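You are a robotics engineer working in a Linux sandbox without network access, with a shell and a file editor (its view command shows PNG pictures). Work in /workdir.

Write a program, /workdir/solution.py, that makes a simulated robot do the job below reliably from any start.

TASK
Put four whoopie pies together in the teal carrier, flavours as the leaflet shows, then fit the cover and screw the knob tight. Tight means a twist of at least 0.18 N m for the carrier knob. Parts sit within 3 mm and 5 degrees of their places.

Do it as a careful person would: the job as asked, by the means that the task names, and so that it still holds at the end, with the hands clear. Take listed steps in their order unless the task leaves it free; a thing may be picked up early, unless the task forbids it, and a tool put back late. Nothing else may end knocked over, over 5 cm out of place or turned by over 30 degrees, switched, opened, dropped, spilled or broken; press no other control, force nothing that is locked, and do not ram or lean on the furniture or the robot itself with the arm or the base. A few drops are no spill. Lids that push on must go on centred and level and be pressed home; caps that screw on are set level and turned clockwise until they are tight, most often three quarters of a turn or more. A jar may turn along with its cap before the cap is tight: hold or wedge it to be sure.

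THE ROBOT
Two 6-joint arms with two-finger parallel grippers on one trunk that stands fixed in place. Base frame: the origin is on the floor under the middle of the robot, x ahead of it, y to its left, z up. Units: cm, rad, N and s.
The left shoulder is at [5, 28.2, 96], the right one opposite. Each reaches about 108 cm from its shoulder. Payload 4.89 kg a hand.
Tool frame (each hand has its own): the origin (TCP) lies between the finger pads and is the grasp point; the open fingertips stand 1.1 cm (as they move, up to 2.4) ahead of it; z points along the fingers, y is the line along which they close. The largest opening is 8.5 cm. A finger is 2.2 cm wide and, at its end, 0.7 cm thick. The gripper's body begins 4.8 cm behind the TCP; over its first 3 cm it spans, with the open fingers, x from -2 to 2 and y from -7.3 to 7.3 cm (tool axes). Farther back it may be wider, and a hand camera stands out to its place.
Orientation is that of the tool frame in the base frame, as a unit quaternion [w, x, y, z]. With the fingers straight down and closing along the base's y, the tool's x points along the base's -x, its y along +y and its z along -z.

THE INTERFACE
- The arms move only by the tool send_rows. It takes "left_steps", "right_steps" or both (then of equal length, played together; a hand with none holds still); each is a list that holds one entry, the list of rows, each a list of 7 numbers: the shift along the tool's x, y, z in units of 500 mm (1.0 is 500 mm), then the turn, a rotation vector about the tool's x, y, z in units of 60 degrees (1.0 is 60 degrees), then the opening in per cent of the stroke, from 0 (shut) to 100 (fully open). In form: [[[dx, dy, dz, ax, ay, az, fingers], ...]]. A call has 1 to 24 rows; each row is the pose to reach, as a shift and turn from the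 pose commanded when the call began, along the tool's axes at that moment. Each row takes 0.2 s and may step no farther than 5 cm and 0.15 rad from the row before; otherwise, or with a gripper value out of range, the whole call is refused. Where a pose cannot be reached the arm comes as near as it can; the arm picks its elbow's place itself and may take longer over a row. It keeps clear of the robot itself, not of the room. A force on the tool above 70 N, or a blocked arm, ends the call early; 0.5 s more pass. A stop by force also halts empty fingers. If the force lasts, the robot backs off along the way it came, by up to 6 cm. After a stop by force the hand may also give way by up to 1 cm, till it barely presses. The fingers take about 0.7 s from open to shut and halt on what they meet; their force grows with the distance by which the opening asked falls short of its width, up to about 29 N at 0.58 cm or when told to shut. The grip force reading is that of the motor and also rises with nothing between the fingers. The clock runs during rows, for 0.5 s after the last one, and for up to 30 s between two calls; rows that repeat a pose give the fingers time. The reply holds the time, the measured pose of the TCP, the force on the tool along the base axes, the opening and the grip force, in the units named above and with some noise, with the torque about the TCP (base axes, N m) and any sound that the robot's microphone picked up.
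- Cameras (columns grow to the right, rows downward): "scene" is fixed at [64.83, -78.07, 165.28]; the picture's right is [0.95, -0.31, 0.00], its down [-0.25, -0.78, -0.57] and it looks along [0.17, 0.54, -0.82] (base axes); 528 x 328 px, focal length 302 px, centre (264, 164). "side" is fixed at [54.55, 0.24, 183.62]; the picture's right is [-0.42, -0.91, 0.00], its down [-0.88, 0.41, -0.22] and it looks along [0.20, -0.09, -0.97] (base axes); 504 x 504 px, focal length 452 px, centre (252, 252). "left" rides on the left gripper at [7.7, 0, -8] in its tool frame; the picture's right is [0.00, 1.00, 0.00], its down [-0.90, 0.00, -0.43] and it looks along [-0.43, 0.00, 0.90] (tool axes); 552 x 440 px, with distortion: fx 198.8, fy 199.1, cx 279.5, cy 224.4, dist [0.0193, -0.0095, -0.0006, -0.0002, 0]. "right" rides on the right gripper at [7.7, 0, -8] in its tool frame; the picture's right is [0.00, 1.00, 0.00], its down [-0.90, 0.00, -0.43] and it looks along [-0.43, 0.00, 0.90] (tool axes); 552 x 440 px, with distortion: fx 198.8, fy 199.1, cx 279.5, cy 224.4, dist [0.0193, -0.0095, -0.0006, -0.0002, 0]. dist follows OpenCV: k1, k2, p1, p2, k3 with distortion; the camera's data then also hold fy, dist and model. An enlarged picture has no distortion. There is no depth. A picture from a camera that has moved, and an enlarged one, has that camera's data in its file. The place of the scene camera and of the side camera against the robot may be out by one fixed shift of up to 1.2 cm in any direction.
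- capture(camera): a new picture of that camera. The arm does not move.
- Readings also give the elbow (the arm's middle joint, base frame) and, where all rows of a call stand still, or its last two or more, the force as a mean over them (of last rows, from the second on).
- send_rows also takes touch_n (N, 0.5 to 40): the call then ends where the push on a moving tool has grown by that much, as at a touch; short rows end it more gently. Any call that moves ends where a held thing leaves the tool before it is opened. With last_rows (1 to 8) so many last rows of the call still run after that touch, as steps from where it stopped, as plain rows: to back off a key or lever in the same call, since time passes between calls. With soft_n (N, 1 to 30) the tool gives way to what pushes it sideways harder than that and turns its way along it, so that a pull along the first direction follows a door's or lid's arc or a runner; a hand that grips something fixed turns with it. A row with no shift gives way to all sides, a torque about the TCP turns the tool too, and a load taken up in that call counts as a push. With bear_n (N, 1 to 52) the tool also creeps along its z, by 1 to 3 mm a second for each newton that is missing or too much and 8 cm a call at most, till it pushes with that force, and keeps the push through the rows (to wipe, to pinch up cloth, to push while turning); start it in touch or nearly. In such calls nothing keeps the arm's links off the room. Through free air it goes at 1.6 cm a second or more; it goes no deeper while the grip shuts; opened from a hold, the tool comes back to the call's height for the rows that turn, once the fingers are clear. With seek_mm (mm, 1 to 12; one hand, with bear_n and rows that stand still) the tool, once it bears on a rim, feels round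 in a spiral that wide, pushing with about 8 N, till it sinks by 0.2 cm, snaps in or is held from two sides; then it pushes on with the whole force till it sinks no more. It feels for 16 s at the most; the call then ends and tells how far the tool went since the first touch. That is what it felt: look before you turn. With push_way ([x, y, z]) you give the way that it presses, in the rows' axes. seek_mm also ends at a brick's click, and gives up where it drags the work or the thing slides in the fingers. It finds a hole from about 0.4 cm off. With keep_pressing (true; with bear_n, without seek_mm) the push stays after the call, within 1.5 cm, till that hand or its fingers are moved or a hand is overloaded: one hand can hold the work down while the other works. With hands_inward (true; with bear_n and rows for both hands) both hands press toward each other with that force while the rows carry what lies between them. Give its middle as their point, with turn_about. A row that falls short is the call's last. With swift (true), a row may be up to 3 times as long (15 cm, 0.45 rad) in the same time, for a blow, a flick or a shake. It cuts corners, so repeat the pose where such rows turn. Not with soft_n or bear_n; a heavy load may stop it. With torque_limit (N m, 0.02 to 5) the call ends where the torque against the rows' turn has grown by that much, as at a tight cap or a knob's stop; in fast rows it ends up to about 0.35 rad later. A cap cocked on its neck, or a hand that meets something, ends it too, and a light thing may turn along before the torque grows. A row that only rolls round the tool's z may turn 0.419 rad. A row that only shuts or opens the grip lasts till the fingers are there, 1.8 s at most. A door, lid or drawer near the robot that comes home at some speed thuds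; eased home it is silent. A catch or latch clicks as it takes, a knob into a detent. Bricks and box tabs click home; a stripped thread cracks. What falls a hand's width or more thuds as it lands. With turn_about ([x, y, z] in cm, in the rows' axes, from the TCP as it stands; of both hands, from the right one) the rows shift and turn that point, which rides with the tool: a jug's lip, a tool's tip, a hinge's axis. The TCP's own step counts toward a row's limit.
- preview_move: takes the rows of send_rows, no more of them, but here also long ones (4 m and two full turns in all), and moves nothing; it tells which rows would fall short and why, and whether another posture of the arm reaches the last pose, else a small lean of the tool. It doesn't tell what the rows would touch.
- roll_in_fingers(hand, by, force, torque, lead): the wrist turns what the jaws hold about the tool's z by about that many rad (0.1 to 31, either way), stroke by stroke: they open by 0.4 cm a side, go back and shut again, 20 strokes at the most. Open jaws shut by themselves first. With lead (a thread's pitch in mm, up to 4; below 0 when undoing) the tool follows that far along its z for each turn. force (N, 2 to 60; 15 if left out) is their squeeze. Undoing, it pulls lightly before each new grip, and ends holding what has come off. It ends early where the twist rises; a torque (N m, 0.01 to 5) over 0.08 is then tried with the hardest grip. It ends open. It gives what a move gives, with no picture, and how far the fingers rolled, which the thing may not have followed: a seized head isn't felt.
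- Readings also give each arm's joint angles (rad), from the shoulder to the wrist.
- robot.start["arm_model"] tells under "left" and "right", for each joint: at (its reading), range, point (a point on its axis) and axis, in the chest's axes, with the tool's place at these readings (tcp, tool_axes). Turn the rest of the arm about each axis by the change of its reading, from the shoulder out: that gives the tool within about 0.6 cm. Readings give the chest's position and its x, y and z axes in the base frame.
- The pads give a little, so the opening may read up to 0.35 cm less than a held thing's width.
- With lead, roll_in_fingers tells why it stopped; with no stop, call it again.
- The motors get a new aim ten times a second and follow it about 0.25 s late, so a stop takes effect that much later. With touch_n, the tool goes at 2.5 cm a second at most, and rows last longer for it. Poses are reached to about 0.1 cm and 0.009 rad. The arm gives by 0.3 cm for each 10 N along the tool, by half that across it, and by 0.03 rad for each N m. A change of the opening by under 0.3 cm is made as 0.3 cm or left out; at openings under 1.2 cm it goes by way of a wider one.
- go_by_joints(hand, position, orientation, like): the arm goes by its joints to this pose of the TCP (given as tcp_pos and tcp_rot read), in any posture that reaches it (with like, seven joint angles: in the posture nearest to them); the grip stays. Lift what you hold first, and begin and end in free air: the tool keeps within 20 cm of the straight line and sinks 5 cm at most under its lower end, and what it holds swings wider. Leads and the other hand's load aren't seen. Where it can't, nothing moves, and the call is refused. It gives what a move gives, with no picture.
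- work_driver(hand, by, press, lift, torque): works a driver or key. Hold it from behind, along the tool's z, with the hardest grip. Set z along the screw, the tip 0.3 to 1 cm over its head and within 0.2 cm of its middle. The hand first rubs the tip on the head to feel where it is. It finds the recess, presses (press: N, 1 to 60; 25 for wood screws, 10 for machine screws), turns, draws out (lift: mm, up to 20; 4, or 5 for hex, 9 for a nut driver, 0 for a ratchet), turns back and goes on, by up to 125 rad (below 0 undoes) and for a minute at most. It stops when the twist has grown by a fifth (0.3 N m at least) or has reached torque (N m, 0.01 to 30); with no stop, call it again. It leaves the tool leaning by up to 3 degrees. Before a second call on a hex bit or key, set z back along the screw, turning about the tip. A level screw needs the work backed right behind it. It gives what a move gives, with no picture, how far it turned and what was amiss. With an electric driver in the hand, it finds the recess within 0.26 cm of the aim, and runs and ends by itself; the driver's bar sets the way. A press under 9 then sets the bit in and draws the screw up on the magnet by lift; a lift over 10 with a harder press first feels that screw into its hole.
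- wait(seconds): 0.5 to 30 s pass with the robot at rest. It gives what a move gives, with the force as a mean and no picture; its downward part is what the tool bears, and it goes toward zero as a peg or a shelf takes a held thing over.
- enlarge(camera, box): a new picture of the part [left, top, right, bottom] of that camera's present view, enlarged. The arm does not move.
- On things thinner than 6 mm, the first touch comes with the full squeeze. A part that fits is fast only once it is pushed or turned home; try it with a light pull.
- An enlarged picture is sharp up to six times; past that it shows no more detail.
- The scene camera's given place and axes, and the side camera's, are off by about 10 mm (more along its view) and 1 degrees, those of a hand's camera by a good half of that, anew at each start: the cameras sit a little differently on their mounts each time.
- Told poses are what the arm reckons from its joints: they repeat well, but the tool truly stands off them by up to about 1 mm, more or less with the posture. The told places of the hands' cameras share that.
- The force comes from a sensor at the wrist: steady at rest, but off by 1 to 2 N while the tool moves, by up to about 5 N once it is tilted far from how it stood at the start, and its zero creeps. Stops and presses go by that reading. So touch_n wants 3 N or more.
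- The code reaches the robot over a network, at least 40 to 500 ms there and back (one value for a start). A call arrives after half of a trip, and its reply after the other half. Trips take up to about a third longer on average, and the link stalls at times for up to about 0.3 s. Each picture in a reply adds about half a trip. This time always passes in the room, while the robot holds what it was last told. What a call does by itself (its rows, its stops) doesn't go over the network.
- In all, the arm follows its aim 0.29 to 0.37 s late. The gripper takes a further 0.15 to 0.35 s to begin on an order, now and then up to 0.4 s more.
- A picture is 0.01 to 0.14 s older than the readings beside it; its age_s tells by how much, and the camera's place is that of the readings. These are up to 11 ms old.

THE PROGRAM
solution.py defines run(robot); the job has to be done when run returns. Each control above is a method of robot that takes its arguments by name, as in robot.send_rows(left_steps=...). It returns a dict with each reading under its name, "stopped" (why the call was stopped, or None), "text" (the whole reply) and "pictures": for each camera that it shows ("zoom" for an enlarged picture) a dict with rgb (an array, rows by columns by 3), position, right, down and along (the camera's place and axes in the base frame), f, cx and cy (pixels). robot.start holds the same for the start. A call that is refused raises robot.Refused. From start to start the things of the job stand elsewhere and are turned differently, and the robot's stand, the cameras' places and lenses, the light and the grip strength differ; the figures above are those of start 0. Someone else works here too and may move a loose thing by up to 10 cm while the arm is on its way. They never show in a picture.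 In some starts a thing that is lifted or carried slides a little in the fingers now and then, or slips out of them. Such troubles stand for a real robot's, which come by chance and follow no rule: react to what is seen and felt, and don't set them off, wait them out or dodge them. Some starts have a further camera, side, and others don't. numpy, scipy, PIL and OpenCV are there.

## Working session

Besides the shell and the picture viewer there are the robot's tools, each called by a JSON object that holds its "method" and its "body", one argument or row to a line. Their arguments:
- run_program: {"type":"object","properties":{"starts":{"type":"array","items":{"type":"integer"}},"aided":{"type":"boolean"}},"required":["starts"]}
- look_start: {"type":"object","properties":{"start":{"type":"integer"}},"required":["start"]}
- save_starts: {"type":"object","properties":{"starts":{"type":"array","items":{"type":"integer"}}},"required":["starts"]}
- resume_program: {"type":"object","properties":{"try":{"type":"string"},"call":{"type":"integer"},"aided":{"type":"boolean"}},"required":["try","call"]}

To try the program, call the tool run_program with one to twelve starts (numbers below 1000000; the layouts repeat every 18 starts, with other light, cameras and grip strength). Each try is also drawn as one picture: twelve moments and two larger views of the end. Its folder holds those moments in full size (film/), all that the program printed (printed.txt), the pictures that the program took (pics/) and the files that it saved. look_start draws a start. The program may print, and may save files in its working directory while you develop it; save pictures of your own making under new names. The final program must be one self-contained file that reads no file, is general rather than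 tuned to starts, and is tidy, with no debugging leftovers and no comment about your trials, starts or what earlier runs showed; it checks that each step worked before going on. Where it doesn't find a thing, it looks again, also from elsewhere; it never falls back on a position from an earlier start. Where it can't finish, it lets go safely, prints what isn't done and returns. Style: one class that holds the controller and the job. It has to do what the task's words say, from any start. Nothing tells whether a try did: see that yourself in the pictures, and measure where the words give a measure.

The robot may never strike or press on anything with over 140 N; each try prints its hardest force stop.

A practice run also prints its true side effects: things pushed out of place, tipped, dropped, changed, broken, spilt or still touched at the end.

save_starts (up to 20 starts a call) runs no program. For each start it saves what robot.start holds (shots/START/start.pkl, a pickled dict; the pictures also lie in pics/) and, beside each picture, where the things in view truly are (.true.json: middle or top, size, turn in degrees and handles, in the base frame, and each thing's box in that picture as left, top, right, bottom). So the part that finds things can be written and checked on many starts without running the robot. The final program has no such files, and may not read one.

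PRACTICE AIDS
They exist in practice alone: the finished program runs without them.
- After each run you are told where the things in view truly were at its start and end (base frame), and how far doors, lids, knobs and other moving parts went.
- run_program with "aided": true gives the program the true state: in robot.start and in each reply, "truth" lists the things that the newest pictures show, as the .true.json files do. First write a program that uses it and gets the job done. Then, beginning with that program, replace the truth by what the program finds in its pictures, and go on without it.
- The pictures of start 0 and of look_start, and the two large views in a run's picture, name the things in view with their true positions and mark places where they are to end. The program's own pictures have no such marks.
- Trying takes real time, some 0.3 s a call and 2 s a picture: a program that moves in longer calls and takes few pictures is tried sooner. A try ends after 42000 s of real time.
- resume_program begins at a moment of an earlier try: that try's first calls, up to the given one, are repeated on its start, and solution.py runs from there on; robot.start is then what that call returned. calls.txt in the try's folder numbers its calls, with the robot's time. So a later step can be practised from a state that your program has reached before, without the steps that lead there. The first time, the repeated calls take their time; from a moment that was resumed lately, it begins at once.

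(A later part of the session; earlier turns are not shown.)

```bash
cd /workdir && sed -n 1,420p sol.py
```

```text
"""Put four whoopie pies together in the teal carrier, fit the cover and screw the knob tight.

Every thing in this job is round, so each is found the same way: a ring filter on a top view of a
hand camera's picture proposes it, and a fit of its outline measures it. The right hand assembles;
the left hand brings it the parts that it cannot reach. Lengths are in cm, angles in degrees, and
heights count from the table top. A thing's place is the middle of its underside.
"""
from types import SimpleNamespace as Record

import cv2
import numpy as np
from scipy.optimize import least_squares
from scipy.spatial.transform import Rotation

# The leaflet's pies: bearing of the well from the post (0 is ahead, 90 left), cake, filling.
PIES = [(-135, 'red velvet', 'white'), (45, 'vanilla', 'strawberry'),
        (-45, 'chocolate', 'mint'), (135, 'chocolate', 'white')]
LAYERS = ('bottom', 'filling', 'top')

# Colours as log(red / green), log(blue / green). Marshmallow and the knob are white.
COLOURS = {'white': (0.01, -0.03), 'strawberry': (0.39, 0.12), 'mint': (-0.28, -0.22),
           'chocolate': (0.35, -0.16), 'vanilla': (0.23, -0.58), 'red velvet': (1.05, -0.03),
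           'teal': (-0.76, -0.01)}
CAKES = ('chocolate', 'vanilla', 'red velvet')
DOME = np.array([(2.55, 0.0), (2.71, 0.15), (2.71, 0.62), (2.5, 1.07), (2.0, 1.47), (1.25, 1.72)])

# outlines: profiles (radius, height) that a camera may see; waist: height of the ring that shows
# best; tips: height of the fingertips in the grip; wide, shut: openings to approach and to hold.
KINDS = {
    'bottom': Record(colours=CAKES, outlines=[DOME * (1, -1) + (0, 1.8)], radius=2.7, waist=1.4,
                     height=1.8, tips=0.9, wide=6.4, shut=4.6),
    'top': Record(colours=CAKES, outlines=[DOME], radius=2.7, waist=0.4,
                  height=1.8, tips=0.2, wide=6.4, shut=4.6),
    'filling': Record(colours=('white', 'strawberry', 'mint'),
                      outlines=[np.array([(2.41, 0.1), (2.41, 1.2)]), np.array([(2.38, 1.22)])],
                      radius=2.45, waist=1.1, height=1.3, tips=0.25, wide=5.8, shut=4.15),
    'knob': Record(colours=('white',),
                   outlines=[np.array([(1.05, 0.0), (1.7, 1.5), (1.7, 2.7), (1.4, 3.0)]),
                             np.array([(1.65, 2.7), (1.4, 3.0)])],
                   radius=1.7, waist=2.5, height=3.0, tips=1.6, wide=4.8, shut=2.8),
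    'cover': Record(colours=('teal',),
                    outlines=[np.array([(1.9, 6.3), (1.9, 7.8)]), np.array([(1.9, 7.8)])],
                    radius=1.9, waist=7.6, height=7.8, tips=6.55, wide=5.4, shut=3.0),
    'carrier': Record(colours=('teal',), outlines=[np.array([(10.5, 0.0), (10.5, 0.6)])],
                      radius=10.5, waist=0.4, height=2.0),
}
TRAY, TRAY_RIM = 0.4, 1.1
PLATE, DECK, WELL_RIM, STUD_TOP = 0.6, 1.4, 2.0, 9.6
WELL_OFFSET, WELL_RADIUS, POST_RADIUS = 6.0, 3.0, 0.6
COVER_RADIUS, COVER_WALL = 10.0, 6.3
KNOB_LOOSE, KNOB_HOME, THREAD_PITCH_MM = 9.1, 8.4, 1.25
CLEAR = STUD_TOP + 1.0
PLACE_TOLERANCE = 0.22
TWIST = 0.3
TOUCH = 3.0

SIDES = {'left': 1, 'right': -1}
SHOULDER = np.array([6.0, 42.0, 96.0])
WRIST_OFFSET, WRIST_LINK, WRIST_TO_TCP, MAX_STRETCH = 13.4, 10.0, 24.2, 80.3
STROKE = 8.5
UP = np.array([0.0, 0.0, 1.0])


def facing(yaw, lean=0.0):
    """Fingers down, leaning away from the camera's side, then turned about the vertical."""
    turn = Rotation.from_euler('yz', [-lean, yaw], degrees=True)
    return turn.as_matrix() @ np.diag([-1.0, 1.0, -1.0])


def heading(degrees):
    """Level unit vectors for bearings."""
    angle = np.radians(degrees)
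    return np.stack([np.cos(angle), np.sin(angle), np.zeros_like(angle)], -1)


def apart(a, b):
    """Level distance between points."""
    return np.linalg.norm((np.asarray(a) - b)[..., :2], axis=-1)


def at_height(point, height):
    return np.array([point[0], point[1], height])


def fingertip(gap):
    """How far the fingertips stand ahead of the TCP at this opening."""
    return np.interp(gap, [3.2, 4.4, 5.0, 6.4, 8.5], [2.35, 2.2, 2.1, 1.79, 1.1])


def finger_points(gap, side, margin=0.0):
    """Points on one finger and its links, in the tool frame."""
    points = []
    for back in np.linspace(-margin, 7.0, 12):
        half = np.interp(back, [3.8, 5.0], [1.1, 2.0]) + margin
        thick = np.interp(back, [0.0, 1.2, 3.8, 7.0], [0.7, 0.9, 1.9, 3.2]) + margin
        points += [(x, side * (gap / 2 + y), fingertip(gap) - back)
                   for x in (-half, 0.0, half) for y in (-margin, thick / 2, thick)]
    return np.array(points)


def hand_points(gap):
    """Points on the fingers, and on the undersides of the gripper's body and camera."""
    body = [(x, y, -4.8) for x in np.linspace(-2, 2, 5) for y in np.linspace(-7.3, 7.3, 15)]
    camera = [(x, y, -7.0) for x in np.linspace(-4, 10, 15) for y in np.linspace(-4, 4, 9)]
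    return np.vstack([finger_points(gap, 1), finger_points(gap, -1), body, camera])


def project(view, points):
    local = (points - view.pos) @ view.axes
    return view.centre + view.f * local[..., :2] / np.maximum(local[..., 2:], 0.01)


def unproject(view, pixels, height):
    """Where the rays through these pixels reach that height."""
    flat = (pixels - view.centre) / view.f
    rays = np.concatenate([flat, np.ones_like(flat[..., :1])], -1) @ view.axes.T
    return view.pos + rays * np.expand_dims((height - view.pos[2]) / rays[..., 2], -1)


def sample(image, pixels):
    pixels = np.clip(pixels, -9, 9999).astype(np.float32)
    return cv2.remap(image, pixels[..., 0], pixels[..., 1], cv2.INTER_LINEAR)


def colour_name(tone):
    return min(COLOURS, key=lambda name: np.linalg.norm(tone[:2] - COLOURS[name]))


class WhoopiePieJob:
    """The controller of both arms and the job that they do."""

    def __init__(self, robot):
        self.robot = robot
        self.state = dict(robot.start)
        self.gap = {hand: STROKE for hand in SIDES}
        self.table = {hand: 0.0 for hand in SIDES}
        self.mount = {hand: np.zeros(6) for hand in SIDES}
        self.calibrated = set()
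        self.lens = {hand: self.read_lens(hand) for hand in SIDES}
        self.paper = {}
        self.carrier = None
        self.carrier_yaw = 0.0
        self.stacks = [[] for _ in PIES]
        self.covered = False
        self.tight = False
        self.loose = []
        self.held = None
        self.dropped = False
        self.relay_spot = None

    # ---------------------------------------------------------------- motion

    def pose(self, hand):
        w, x, y, z = self.state[hand + '_tcp_rot']
        pos = np.array(self.state[hand + '_tcp_pos']) - self.table[hand] * UP
        return pos, Rotation.from_quat([x, y, z, w]).as_matrix()

    def shoulder(self, hand):
        return SHOULDER * (1, SIDES[hand], 1) - self.table[hand] * UP

    def reaches(self, hand, pos, rot):
        wrist = pos - WRIST_TO_TCP * rot[:, 2] - self.shoulder(hand)
        swing = (np.arctan2(wrist[1], wrist[0])
                 + SIDES[hand] * np.arcsin(min(1.0, WRIST_OFFSET / apart(wrist, 0))))
        across = np.array([-np.sin(swing), np.cos(swing), 0.0])
        link = np.cross(rot[:, 2], across)
        arm = wrist - (wrist @ across) * across - WRIST_LINK * link / np.linalg.norm(link)
        return np.linalg.norm(arm) < MAX_STRETCH

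    def send(self, hand, rows, **options):
        """Play rows of shift (cm) and turn (rad) in the tool's axes. Returns why they stopped."""
        opening = 100.0 * self.gap[hand] / STROKE
        units = np.repeat([50.0, np.pi / 3], 3)
        steps = [[*(row / units).tolist(), opening] for row in rows]
        self.state.update(self.robot.send_rows(**{hand + '_steps': [steps]}, **options))
        return self.state['stopped']

    def move(self, hand, pos, rot=None, step=4.0, **options):
        """Go straight to a pose. False if the hand was stopped, fell short or lost its load."""
        rot = self.pose(hand)[1] if rot is None else rot
        for attempt in range(6):
            here, axes = self.pose(hand)
            way = np.r_[axes.T @ (pos - here), Rotation.from_matrix(axes.T @ rot).as_rotvec()]
            shift, turn = np.linalg.norm(way[:3]), np.linalg.norm(way[3:])
            if shift < (0.12 if attempt else 0.02) and turn < 0.015:
                return True
            count = int(max(shift / step, turn / 0.14)) + 1
            rows = [way * min(1.0, k / count) for k in range(1, min(count + 2, 24) + 1)]
            stopped = self.send(hand, rows, **options)
            if self.held and self.held.hand == hand and not self.gripping(hand):
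                self.held, self.dropped = None, True
                return False
            if stopped and 'left the tool' not in stopped:
                return False
        return False

    def lower(self, hand, pos, step=0.5, force=TOUCH):
        """Go down to a point, but stop at the first touch."""
        return self.move(hand, pos, step=step, touch_n=force)

    def rise(self, hand, height=CLEAR + 2.6):
        pos = self.pose(hand)[0]
        return pos[2] > height - 0.2 or self.move(hand, at_height(pos, height), step=2.0)

    def set_gap(self, hand, gap):
        self.gap[hand] = gap
        for _ in range(2):
            if not self.send(hand, [np.zeros(6)] * 3):
                break

    def gripping(self, hand):
        return (self.state[hand + '_finger_gap'] > self.gap[hand] + 0.04
                and self.state[hand + '_grip_force'] > 1.0)

    def park(self, hand):
        spot = np.array([62.0, 40.0 * SIDES[hand], 22.0])
        if apart(self.pose(hand)[0], spot) > 2.0:
            self.rise(hand)
            self.move(hand, spot, facing(0), step=4.8)

    def travel(self, hand, pos, rot):
        """Go to a pose above the work, with the other hand out of the way."""
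        self.park('left' if hand == 'right' else 'right')
        return self.rise(hand, min(pos[2], CLEAR + 2.6)) and self.move(hand, pos, rot)

    def go_near(self, hand, pos, rot):
        """Travel to a viewpoint, or as near to it as the arm reaches."""
        back = at_height(self.shoulder(hand) - pos, 0.0)
        for _ in range(80):
            if self.reaches(hand, pos, rot):
                break
            pos = pos + back / np.linalg.norm(back)
        if not self.travel(hand, pos, rot):
            raise RuntimeError(f'the {hand} hand cannot get to a viewpoint')

    # -------------------------------------------------------------- pictures

    def read_lens(self, hand):
        """The hand camera's plain picture, with its pose in the tool frame."""
        picture = self.robot.start['pictures'][hand]
        tcp, rot = self.pose(hand)
        axes = np.column_stack([picture[name] for name in ('right', 'down', 'along')])
        return Record(pos=rot.T @ (picture['position'] - tcp), axes=rot.T @ axes, f=picture['f'],
                      centre=np.array([picture['cx'], picture['cy']]),
                      size=np.array(picture['rgb'].shape[1::-1]))

    def look(self, hand, middle, half):
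        """An enlarged picture of what lies within half cm of a point, and of the hand's load."""
        tcp, rot = self.pose(hand)
        lens = self.lens[hand]
        points = middle + half * heading(np.arange(0, 360, 20))
        if self.held:
            load = tcp + rot @ self.held.offset + KINDS[self.held.kind].waist * UP
            points = np.vstack([points, load + 4.0 * heading(np.arange(0, 360, 45))])
        pixels = project(lens, (points - tcp) @ rot)
        low = np.clip(pixels.min(0), 0, lens.size - 100)
        high = np.clip(pixels.max(0), low + 100, lens.size)
        reply = self.robot.enlarge(camera=hand, box=[int(v) for v in (*low, *high)])
        picture = reply['pictures']['zoom']
        rgb = cv2.GaussianBlur(picture['rgb'].astype(np.float32), (0, 0), 0.9)
        log = np.log(rgb + 4.0)
        view = Record(
            hand=hand, middle=middle, half=half, rgb=rgb, f=picture['f'],
            tone=np.dstack([log[..., 0] - log[..., 1], log[..., 2] - log[..., 1], log.mean(2)]),
            centre=np.array([picture['cx'], picture['cy']]), told_pos=np.array(picture['position']),
            told_axes=np.column_stack([picture[name] for name in ('right', 'down', 'along')]),
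            free=np.ones(rgb.shape[:2], np.float32))
        self.seat_camera(view, self.mount[hand])
        margin = 0.12 if hand in self.calibrated else 0.5
        for side in (1, -1):
            finger = finger_points(self.state[hand + '_finger_gap'], side, margin)
            self.blank(view, tcp + finger @ rot.T)
        return view

    def seat_camera(self, view, mount):
        """Correct a view's told camera pose by how the camera sits on its mount."""
        view.pos = view.told_pos + view.told_axes @ mount[:3] - self.table[view.hand] * UP
        view.axes = view.told_axes @ Rotation.from_rotvec(mount[3:]).as_matrix()

    @staticmethod
    def blank(view, points):
        """Mark the part of a view that these points hide."""
        pixels = np.clip(project(view, points), -5000, 5000)
        cv2.fillConvexPoly(view.free, cv2.convexHull(np.int32(np.round(pixels))), 0.0)

    def blank_part(self, view, kind, pos):
        shape = KINDS[kind]
        ring = pos + (shape.radius + 0.1) * heading(np.arange(0, 360, 15))
        low = COVER_WALL if kind == 'cover' else 0.0
        self.blank(view, np.vstack([ring + low * UP, ring + shape.height * UP]))

    @staticmethod
    def top_view(view, middle, half, height, scale=6):
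        """The level plane at a height as the camera saw it: points, tones, and which are seen."""
        ticks = np.arange(-half, half, 1 / scale)
        grid = np.dstack([*np.meshgrid(middle[0] + ticks, middle[1] + ticks, indexing='ij'),
                          np.full((len(ticks),) * 2, float(height))])
        pixels = project(view, grid)
        blur = max(0.5, 0.5 * view.f / (view.pos[2] - height) / scale)
        seen = cv2.erode(np.float32(sample(view.free, pixels) > 0.99), np.ones((3, 3)))
        return grid, sample(cv2.GaussianBlur(view.tone, (0, 0), blur), pixels), seen

    def ring_scores(self, view, middle, half, height, radius, scale=6):
        """For each point of a level plane: the share of a ring around it that shows as an edge."""
        grid, tone, seen = self.top_view(view, middle, half + radius, height, scale)
        along, across = np.gradient(tone * np.float32([1, 1, 0.4]), axis=(0, 1))
        weight = seen / ((along ** 2 + across ** 2).sum(-1) + 0.015 ** 2)
        edge = ((along + 1j * across) ** 2).sum(-1) * weight
        ticks = np.arange(-int((radius + 0.6) * scale), int((radius + 0.6) * scale) + 1) / scale
        spokes = ticks[:, None] + 1j * ticks
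        ring = np.exp(-0.5 * ((abs(spokes) - radius) / 0.2) ** 2)
        kernel = ring / ring.sum() * np.exp(2j * np.angle(spokes))

        def correlate(image, mask):
            return cv2.filter2D(np.float32(image), -1, np.float32(mask),
                                borderType=cv2.BORDER_CONSTANT)

        score = correlate(edge.real, kernel.real) + correlate(edge.imag, kernel.imag)
        return grid, score / np.maximum(correlate(seen, abs(kernel)), 0.5)

    def rings(self, view, middle, half, height, radius):
        """Centres and colours of the rings of this size in a view, the clearest first."""
        grid, score = self.ring_scores(view, middle, half, height, radius)
        peaks = (score == cv2.dilate(score, np.ones((13, 13)))) & (score > 0.38)
        found = []
        for centre in grid[peaks][np.argsort(-score[peaks])][:30]:
            inside = centre + max(0.7 * radius, radius - 1.0) * heading(np.arange(0, 360, 10))
            pixels = project(view, inside[None])
            tones = sample(view.tone, pixels)[sample(view.free, pixels) > 0.99]
            if len(tones) > 8:
                found.append((centre, colour_name(np.median(tones, 0))))
        return found

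    @staticmethod
    def edges(view, profile, pos, span):
        """Edge points within span cm of the outline that a round thing at pos would show."""
        count = 192 if profile[0, 0] > 5 else 96
        ways = heading(np.arange(count) * 360 / count)
        outward = (ways @ (pos - view.pos))[:, None] + profile[:, 0]
        rings = profile[(outward / (view.pos[2] - pos[2] - profile[:, 1])).argmax(1)]
        outline = pos + ways * rings[:, :1] + UP * rings[:, 1:]
        step = 0.5 * np.linalg.norm(outline - view.pos, axis=1).mean() / view.f
        offsets = np.arange(-int(span / step) - 4, int(span / step) + 5) * step
        pixels = project(view, outline[:, None] + offsets[:, None] * ways[:, None])
        seen = (sample(view.free, pixels) > 0.99).all(1)
        if seen.sum() < count / 8:
            return None
        # The first change of hue tells the edge from a shadow's. It is then placed exactly by
        # the part of the colour that the background, however lit, cannot give.
        tone, rgb = sample(view.tone, pixels), sample(view.rgb, pixels)
        inside = np.median(tone[seen, 0], 0)
        other = np.maximum.accumulate(np.linalg.norm(tone[..., :2] - inside[:2], axis=-1), axis=1)
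        other = np.minimum(other, 0.2 + 0.45 * np.linalg.norm(inside[:2]))
        change = other[:, 6:] - other[:, :-6] + 0.2 * abs(tone[:, 6:, 2] - tone[:, :-6, 2])
        rough, rows = change.argmax(1), np.arange(count)
        behind = rgb[rows, np.minimum(rough + 9, len(offsets) - 1)] + 1.0
        behind /= np.linalg.norm(behind, axis=1, keepdims=True)
        slope = rgb[:, 6:] - rgb[:, :-6]
        slope -= 0.88 * (slope @ behind[:, :, None]) * behind[:, None]
        slope = np.linalg.norm(slope, axis=-1)
        near = abs(np.arange(slope.shape[1]) - rough[:, None]) <= 3
        best = (slope * near)[:, 1:-1].argmax(1) + 1
        before, peak, after = (slope[rows, best + k] for k in (-1, 0, 1))
        shift = (after - before) / np.maximum(4 * peak - 2 * (before + after), 1e-3)
        offset = offsets[best + 3] + step * (np.clip(shift, -0.5, 0.5) + 0.8)
        good = seen & (change.max(1) > 0.015) & (rough > 0) & (rough < change.shape[1] - 1)
        if good.sum() < count / 8:
            return None
        return Record(pixels=project(view, (outline + offset[:, None] * ways)[good]),
                      rings=rings[good], seen=seen.sum(), share=seen.mean(),
                      colour=colour_name(inside))

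    def trace(self, view, kind, guess, fixed=False, spans=(0.6, 0.35, 0.2)):
        """Fit a thing's outline near a guess, at the guess's height if fixed. None if it is not there."""
        free = 2 if fixed else 3
        fits = []
        for profile in KINDS[kind].outlines:
            pos = np.array(guess, float)
            for span in spans:
                found = self.edges(view, profile, pos, span)
                if found is None:
                    break

                def misses(values):
                    centre = np.r_[values, guess[free:]]
                    points = unproject(view, found.pixels, centre[2] + found.rings[:, 1])
                    return apart(points, centre) - found.rings[:, 0]

                pos[:free] = least_squares(misses, pos[:free], loss='cauchy', f_scale=span / 5).x
                if np.linalg.norm(pos - guess) > 5.0:
                    break
            else:
                quality = (abs(misses(pos[:free])) < 0.1).sum() / found.seen
                fits.append(Record(kind=kind, colour=found.colour, pos=pos, quality=quality,
                                   share=found.share, profile=profile, view=view))
        fits = [fit for fit in fits if fit.quality > 0.5]
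        return next((fit for fit in fits if all(fit.quality > other.quality - 0.08 for other in fits)), None)

    def paper_map(self, view, middle, half):
        """Points of the tray's floor, which of them are seen, and which show bare baking paper."""
        grid, tone, seen = self.top_view(view, middle, half, TRAY, 4)
        warmer = cv2.medianBlur(tone[..., 0] - tone[..., 1], 5) - self.paper[view.hand]
        return grid, seen > 0.5, (warmer > -0.06) & (warmer < 0.1) & (seen > 0.5)

    # -------------------------------------------------------- finding things

    def on_carrier(self, pos):
        return self.carrier is not None and apart(pos, self.carrier) < 10.0

    def support(self, kind, pos):
        """The height of the surface that a thing seen at pos most likely rests on."""
        if kind == 'carrier':
            return 0.0
        if not self.on_carrier(pos):
            return TRAY if pos[2] > 0.12 or kind == 'knob' else 0.0
        if kind == 'cover':
            return PLATE
        levels = [DECK] + [PLATE + COVER_WALL] * self.covered
        for well, stack in enumerate(self.stacks):
            if apart(pos, self.well(well)) < 3.0:
```

```bash
cd /workdir && sed -n 420,800p sol.py
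```

```text
            if apart(pos, self.well(well)) < 3.0:
                levels += [layer.level + KINDS[layer.kind].height for layer in stack]
        return min(levels, key=lambda level: abs(level - pos[2]))

    def misfit(self, fit):
        """How far a sighted thing seems to float over, or sink into, what it rests on."""
        return abs(fit.pos[2] - self.support(fit.kind, fit.pos))

    def scan(self, view, kinds=tuple(KINDS)):
        """All things of these kinds that a view shows."""
        searches = [(('carrier',), 0.4, 10.5), (LAYERS, 1.5, 2.55), (LAYERS, 4.0, 2.55),
                    (('knob',), 2.9, 1.7), (('cover',), 8.2, 1.9)]
        slack = 1.5 if view.hand in self.calibrated else 3.0
        found = []
        for group, height, radius in searches:
            group = [kind for kind in group if kind in kinds]
            for centre, colour in self.rings(view, view.middle, view.half, height, radius) if group else []:
                fits = [self.trace(view, kind, centre - KINDS[kind].waist * UP)
                        for kind in group if colour in KINDS[kind].colours]
                fits = [fit for fit in fits if fit and fit.colour == colour and fit.share > 0.4
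                        and fit.quality > (0.55 if fit.kind == 'carrier' else 0.72)]
                fit = min(fits, key=self.misfit, default=None)
                if fit and self.misfit(fit) < slack and not any(self.same(fit, old) for old in found):
                    found.append(fit)
        return found

    @staticmethod
    def same(a, b, within=1.8):
        alike = a.kind == b.kind or {a.kind, b.kind} == {'bottom', 'top'}
        return alike and a.colour == b.colour and apart(a.pos, b.pos) < within

    def group(self, views, kinds=tuple(KINDS), within=1.8):
        """Sightings of the things that two or more views agree on, the nearest sighting first."""
        sightings = [fit for view in views for fit in self.scan(view, kinds)]
        groups = []
        for fit in sorted(sightings, key=lambda fit: np.linalg.norm(fit.pos - fit.view.pos)):
            match = next((group for group in groups if self.same(fit, group[0], within)), None)
            if match:
                match.append(fit)
            else:
                groups.append([fit])
        return [group for group in groups if len(group) > 1]

    def merge(self, fits):
        """One sighting out of several: it lies where their rays meet, which tells bottom from top."""
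        first, options = fits[0], []
        for kind in ('bottom', 'top') if first.colour in CAKES else (first.kind,):
            waist = KINDS[kind].waist * UP
            weights, targets = [], []
            for fit in fits:
                point = fit.pos + KINDS[fit.kind].waist * UP
                refit = self.trace(fit.view, kind, point - waist) if kind != fit.kind else None
                point = refit.pos + waist if refit else point
                distance = np.linalg.norm(point - fit.view.pos)
                ray = (point - fit.view.pos) / distance
                trust = KINDS[kind].radius / distance
                weights.append((np.eye(3) - (1 - trust) * np.outer(ray, ray)) / distance)
                targets.append(weights[-1] @ point)
            point = np.linalg.lstsq(np.vstack(weights), np.concatenate(targets), rcond=None)[0]
            options.append(Record(kind=kind, colour=first.colour, pos=point - waist, view=first.view))
        return min(options, key=self.misfit)

    def is_fitted(self, fit):
        """Whether a sighting shows the carrier or something that is already in place in it."""
        if fit.kind == 'cover':
            looks_like_well = not all(self.stacks)
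            return apart(fit.pos, self.carrier) < 19.0 and (self.covered or looks_like_well)
        return fit.kind == 'carrier' or any(
            stack and stack[-1].colour == fit.colour and apart(fit.pos, self.well(index)) < 1.2
            for index, stack in enumerate(self.stacks))

    def remember(self, fit, sure):
        """Note a loose part, in place of whatever was thought to lie there."""
        if self.is_fitted(fit):
            return None
        pos, waist = fit.pos, KINDS[fit.kind].waist * UP
        if not self.on_carrier(pos) or self.misfit(fit) < 0.35:
            level = self.support(fit.kind, pos)
            pos = unproject(fit.view, project(fit.view, pos + waist), level + waist[2]) - waist
        part = next((old for old in self.loose if self.same(old, fit)), None)
        if part is None:
            part = Record(colour=fit.colour, sure=False, snags=[])
            self.loose = [old for old in self.loose if apart(old.pos, pos) > 3.0] + [part]
        if sure or not part.sure:
            part.kind, part.pos, part.sure = fit.kind, pos, sure
        return part

    def forget(self, part):
        self.loose = [other for other in self.loose if other is not part]

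    def overview(self, hand, attempt=0):
        """Three pictures of a hand's side of the table, each attempt from other places."""
        ahead, shift, height, yaw = ((76, 0, 29, 0), (68, -9, 24, -25), (86, 6, 25, 25))[attempt % 3]
        views = []
        for aside in sorted((8, 26, 44), key=lambda y: abs(y - abs(self.pose(hand)[0][1]))):
            spot = np.array([ahead, (aside + shift) * SIDES[hand], height], float)
            self.go_near(hand, spot, facing(yaw))
            views.append(self.look(hand, at_height(self.pose(hand)[0], 1.5), 26.0))
            views[-1].half = 38.0
        return views

    def survey(self, attempt, hands=('right', 'left')):
        """Look the table over for loose parts."""
        self.inspect()
        for hand in hands:
            for group in self.group(self.overview(hand, attempt)):
                self.remember(self.merge(group), False)

    def find_table(self):
        """Find the table's height roughly, as the one at which the carrier has its true size."""
        for attempt in range(3):
            self.table = dict.fromkeys(SIDES, max(self.state['right_tcp_pos'][2], 103.0) - 29.0)
            views = self.overview('right', attempt)
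            fits = [self.trace(view, 'carrier', centre) for view in views
                    for height in np.arange(-15.0, 15.0, 1.5)
                    for centre, colour in self.rings(view, view.middle, 30.0, height, 10.5)[:1]
                    if colour == 'teal']
            heights = [fit.pos[2] for fit in fits if fit and fit.quality > 0.7 and fit.share > 0.5]
            if heights:
                self.table = dict.fromkeys(SIDES, self.table['right'] + np.median(heights))
                return views
        raise RuntimeError('the carrier is nowhere to be seen')

    def calibrate(self, hand, marks, views=None):
        """Measure how a hand's camera sits on its mount, from still things seen in many poses."""
        for attempt in range(3):
            views = views if views and not attempt else self.overview(hand, attempt)
            for view in views:
                self.seat_camera(view, self.mount[hand])
            groups = self.group(views, marks)
            if not groups:
                continue
            middle = at_height(np.median([group[0].pos for group in groups], 0), 1.0)
            for yaw, lean in ((75, 0), (40, 24), (0, -18), (0, 0), (-40, 24), (-75, 0)):
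                rot = facing(yaw, lean)
                self.go_near(hand, at_height(middle - 14.0 * rot[:, 2], 16.0), rot)
                views.append(self.look(hand, middle, 14.0))
            if self.adjust(hand, views, marks, 3.5) < 1.0 and self.adjust(hand, views, marks, 1.5) < 0.2:
                self.calibrated.add(hand)
                return views
        raise RuntimeError(f'the {hand} camera could not be calibrated')

    def adjust(self, hand, views, marks, within):
        """Fit the camera's mount and the table's height. Returns how far the views still differ."""
        groups = [group for group in self.group(views, marks, within) if len(group) > 3]
        if not groups:
            return np.inf
        sightings = [(index, fit, (fit.pos + KINDS[fit.kind].waist * UP - fit.view.pos) @ fit.view.axes)
                     for index, group in enumerate(groups) for fit in group]

        def misses(values):
            for view in views:
                self.seat_camera(view, values[:6])
            rows = []
            for index, fit, seen in sightings:
                miss = (values[6 + 3 * index:9 + 3 * index] - fit.view.pos) @ fit.view.axes - seen
                distance = np.linalg.norm(seen)
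                trust = KINDS[fit.kind].radius / distance
                rows.append(miss - (1 - trust) * (miss @ seen) * seen / distance ** 2)
            return np.r_[np.ravel(rows), values[:3] * 0.05, values[3:6] * 3.0]

        waists = np.array([KINDS[group[0].kind].waist for group in groups])
        start = np.array([group[0].pos for group in groups]) + waists[:, None] * UP
        values = least_squares(misses, np.r_[self.mount[hand], start.ravel()], loss='soft_l1',
                               f_scale=0.06, x_scale='jac').x
        errors = np.linalg.norm(misses(values)[:-6].reshape(-1, 3), axis=1)
        heights = values[8::3]
        if marks == ('carrier',):
            self.table = dict.fromkeys(SIDES, self.table[hand] + np.median(heights - waists))
        else:
            either = heights[:, None] - TRAY - [KINDS[kind].waist for kind in marks]
            self.table[hand] += np.median([min(row, key=abs) for row in either])
        self.mount[hand] = values[:6]
        for view in views:
            self.seat_camera(view, self.mount[hand])
        return np.percentile(errors, 85)

    def get_bearings(self):
        """Calibrate both hand cameras, and find the carrier, its wells and the parts."""
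        for hand, marks in (('right', ('carrier',)), ('left', ('bottom', 'top'))):
            views = self.calibrate(hand, marks, self.find_table() if hand == 'right' else None)
            groups = self.group(views)
            if hand == 'right':
                fits = next(group for group in groups if group[0].kind == 'carrier')
                self.carrier = at_height(fits[0].pos, 0.0)
                self.find_wells(fits, 45.0)
            tints = []
            for group in groups:
                self.remember(self.merge(group), False)
                if group[0].kind in LAYERS:
                    around = at_height(group[0].pos, TRAY) + 3.9 * heading(np.arange(0, 360, 10))
                    tone = sample(group[0].view.tone, project(group[0].view, around[None]))[0]
                    tints.append(np.median(tone[:, 0] - tone[:, 1]))
            if not tints:
                raise RuntimeError(f'the {hand} hand sees no parts')
            self.paper[hand] = np.median(tints)

    # ----------------------------------------------------------- the carrier

    def well(self, index):
        return self.carrier + WELL_OFFSET * heading(self.carrier_yaw + PIES[index][0])

    def next_seat(self, index):
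        """Where the next layer of a pie belongs: between the well's middle and the layer below."""
        stack = self.stacks[index]
        if not stack:
            return self.well(index) + DECK * UP
        below = stack[-1]
        return self.well(index) + below.offset / 2 + (below.level + KINDS[below.kind].height) * UP

    def find_wells(self, fits, within):
        """Measure how the carrier is turned, from its wells or from what stands in them."""
        yaws = self.carrier_yaw + np.arange(-within, within, 0.2)
        total = np.zeros(len(yaws))
        for fit in fits:
            for (bearing, _, _), stack in zip(PIES, self.stacks):
                height, radius, offset = WELL_RIM - 0.2, WELL_RADIUS, np.zeros(3)
                if stack:
                    shape = KINDS[stack[-1].kind]
                    height, radius, offset = stack[-1].level + shape.waist, shape.radius, stack[-1].offset
                grid, score = self.ring_scores(fit.view, fit.pos, 7.0, fit.pos[2] + height, radius, 10)
                spots = fit.pos + offset + WELL_OFFSET * heading(yaws + bearing)
                total += sample(score, (spots - grid[0, 0])[None, :, 1::-1] * 10)[0]
        weights = np.maximum(total - 0.9 * total.max(), 0) * (abs(yaws - yaws[total.argmax()]) < 5)
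        if total.max() < 0.6 * len(fits):
            raise RuntimeError("the carrier's wells cannot be made out")
        self.carrier_yaw = np.average(yaws, weights=weights)

    def sight_carrier(self, view):
        """The carrier's rim in a view: where it was, or else wherever it is now."""
        fit = self.trace(view, 'carrier', self.carrier)
        if not fit or fit.quality < 0.6 or abs(fit.pos[2]) > 0.6:
            fits = [self.trace(view, 'carrier', at_height(centre, 0.0))
                    for centre, colour in self.rings(view, self.carrier, 14.0, 0.4, 10.5)[:3]
                    if colour == 'teal']
            fit = next((fit for fit in fits if fit and abs(fit.pos[2]) < 0.6), None)
        return fit if fit and fit.colour == 'teal' else None

    def track_carrier(self, view):
        """Refresh the carrier's place from a view. None if it has been moved or does not show."""
        fit = self.sight_carrier(view)
        if fit is None or apart(fit.pos, self.carrier) > 0.4:
            return None
        self.carrier = at_height(fit.pos, 0.0)
        return fit

    def view_carrier(self, yaw=0.0, height=20.0):
        """A picture of the whole carrier from above, with the load blanked."""
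        lean = self.held.lean if self.held else 0.0
        if self.held:
            height = max(height, CLEAR + 1.0 + np.linalg.norm(self.held.offset))
        self.go_near('right', at_height(self.carrier + 2.0 * heading(yaw), height), facing(yaw, lean))
        view = self.look('right', self.carrier + DECK * UP, 16.0)
        if self.held:
            self.blank_part(view, self.held.kind, self.load_pos())
        return view

    def refind_carrier(self):
        """Measure the carrier's place and turn afresh, from several sides."""
        fits = []
        for yaw, height in ((0, 22), (50, 18), (-50, 18), (0, 30), (25, 20), (-25, 20)):
            fit = self.sight_carrier(self.view_carrier(yaw, height))
            if fit:
                self.carrier = at_height(fit.pos, 0.0)
                fits = [old for old in fits if apart(old.pos, fit.pos) < 0.4] + [fit]
            if len(fits) == 3:
                return self.find_wells(fits, 35.0)
        raise RuntimeError('the carrier cannot be found again')

    def measure_layer(self, view, rim, index):
        """How far a pie's upper layer sits off its well's middle. None if it does not lie there."""
        layer = self.stacks[index][-1]
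        seat = self.well(index) + (rim.pos[2] + layer.level) * UP
        fit = self.trace(view, layer.kind, seat, fixed=True)
        if fit and fit.colour == layer.colour and fit.quality > 0.7:
            return at_height(fit.pos - seat, 0.0)
        return None

    def sits_right(self, index, tolerance):
        """Whether a pie's upper layer is centred on its well and on the layer below."""
        *below, layer = self.stacks[index]
        return all(apart(layer.offset, offset) < tolerance
                   for offset in [0.0] + [other.offset for other in below[-1:]])

    def inspect(self, indices=range(len(PIES)), view=None):
        """Check the upper layer of these pies from up to four sides. False if one is not right."""
        doubtful = {index: [] for index in indices if self.stacks[index] and not self.covered}
        views = []
        for yaw in (0, 60, -60, 30):
            views.append(self.view_carrier(yaw) if views or not view else view)
            rim = self.track_carrier(views[-1])
            if rim is None:
                self.refind_carrier()
            for index, offsets in list(doubtful.items()) if rim else []:
                offset = self.measure_layer(views[-1], rim, index)
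                if offset is not None:
                    offsets.append(offset)
                    self.stacks[index][-1].offset = np.mean(offsets, 0)
                    if self.sits_right(index, PLACE_TOLERANCE * (1.0 if len(offsets) > 1 else 0.75)):
                        del doubtful[index]
            if not doubtful:
                return True
        for group in self.group(views, LAYERS):
            self.remember(self.merge(group), False)
        for index in doubtful:
            self.strike_layer(index)
        return False

    def strike_layer(self, index):
        """Count a pie's upper layer as loose again, unless it is merely hidden by a stray part."""
        layer = self.stacks[index][-1]
        pos = self.well(index) + layer.offset + layer.level * UP
        strays = [part for part in self.loose if apart(part.pos, pos) < 5.0]
        if any(part.colour != layer.colour and part.pos[2] > layer.level + 0.6 for part in strays):
            return
        self.stacks[index].pop()
        if not any(part.colour == layer.colour for part in strays):
            self.loose.append(Record(kind=layer.kind, colour=layer.colour, pos=pos, sure=False, snags=[]))

    # ------------------------------------------------------ picking, placing

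    def obstacles(self, pos, part=None):
        """Rows of x, y, radius and top height for all that a hand has to keep off at pos."""
        rows = [(*self.carrier[:2], POST_RADIUS, STUD_TOP)]
        if apart(pos, self.carrier) > KINDS['carrier'].radius:
            rows.append((*self.carrier[:2], KINDS['carrier'].radius, WELL_RIM))
        if self.covered:
            rows.append((*self.carrier[:2], COVER_RADIUS, PLATE + COVER_WALL))
        rows += [(*self.well(index)[:2], 2.8, self.next_seat(index)[2])
                 for index, stack in enumerate(self.stacks)
                 if stack and apart(pos, self.well(index)) > 1.0]
        for other in self.loose:
            shape = KINDS[other.kind]
            if other is part:
                rows += part.snags
                continue
            rows.append((*other.pos[:2], shape.radius, other.pos[2] + shape.height))
            if other.kind == 'cover':
                rows.append((*other.pos[:2], COVER_RADIUS, other.pos[2] + COVER_WALL))
        return np.array(rows)

    @staticmethod
    def grip_point(kind, pos, rot):
        """The TCP's place for holding a part that stands at pos."""
        shape = KINDS[kind]
        corner = max(0.0, 1.1 * abs(rot[2, 0]) - 0.1)
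        pads = pos + (shape.tips + corner + 0.5) * UP
        return pads - (fingertip(shape.shut + 0.15) - 0.5) * rot[:, 2]

    @staticmethod
    def hover_height(kind):
        """The height from which the hand looks at a part, as the height of a part in its grip."""
        return CLEAR + (1.5 if kind == 'knob' else 0.0)

    def stance(self, hand, kind, pos, lean, part=None, rim=()):
        """The orientation at this lean that leaves the hand most room at pos. None if there is none."""
        points = np.vstack([hand_points(KINDS[kind].wide), hand_points(KINDS[kind].shut)])
        rows = self.obstacles(pos, part)
        best, least = None, np.inf
        for yaw in range(-90, 91, 5):
            rot = facing(yaw, lean)
            tcp = self.grip_point(kind, pos, rot)
            if not all(self.reaches(hand, tcp + up * UP, rot) for up in (0, self.hover_height(kind) - pos[2])):
                continue
            hull = tcp + points @ rot.T
            room = np.maximum(np.linalg.norm(hull[:, None, :2] - rows[:, :2], axis=-1) - rows[:, 2],
                              hull[:, 2:] - rows[:, 3]).min()
            tips = hull[hull[:, 2] < TRAY_RIM + 0.2]
            cost = 10 * max(0.0, 1.3 - room) + abs(yaw) / 90
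            if len(tips) and len(rim):
                cost += 3 * (apart(rim[:, None], tips).min(0) < 0.4).mean()
            if room > -0.1 and cost < least:
                best, least = rot, cost
        return best

    def lean_for(self, hand, part, kind, *places):
        """The least lean with which a hand can hold a part at all of these places."""
        return next((lean for lean in range(0, 25, 4)
                     if all(self.stance(hand, kind, pos, lean, part) is not None for pos in places)), None)

    def load_pos(self):
```

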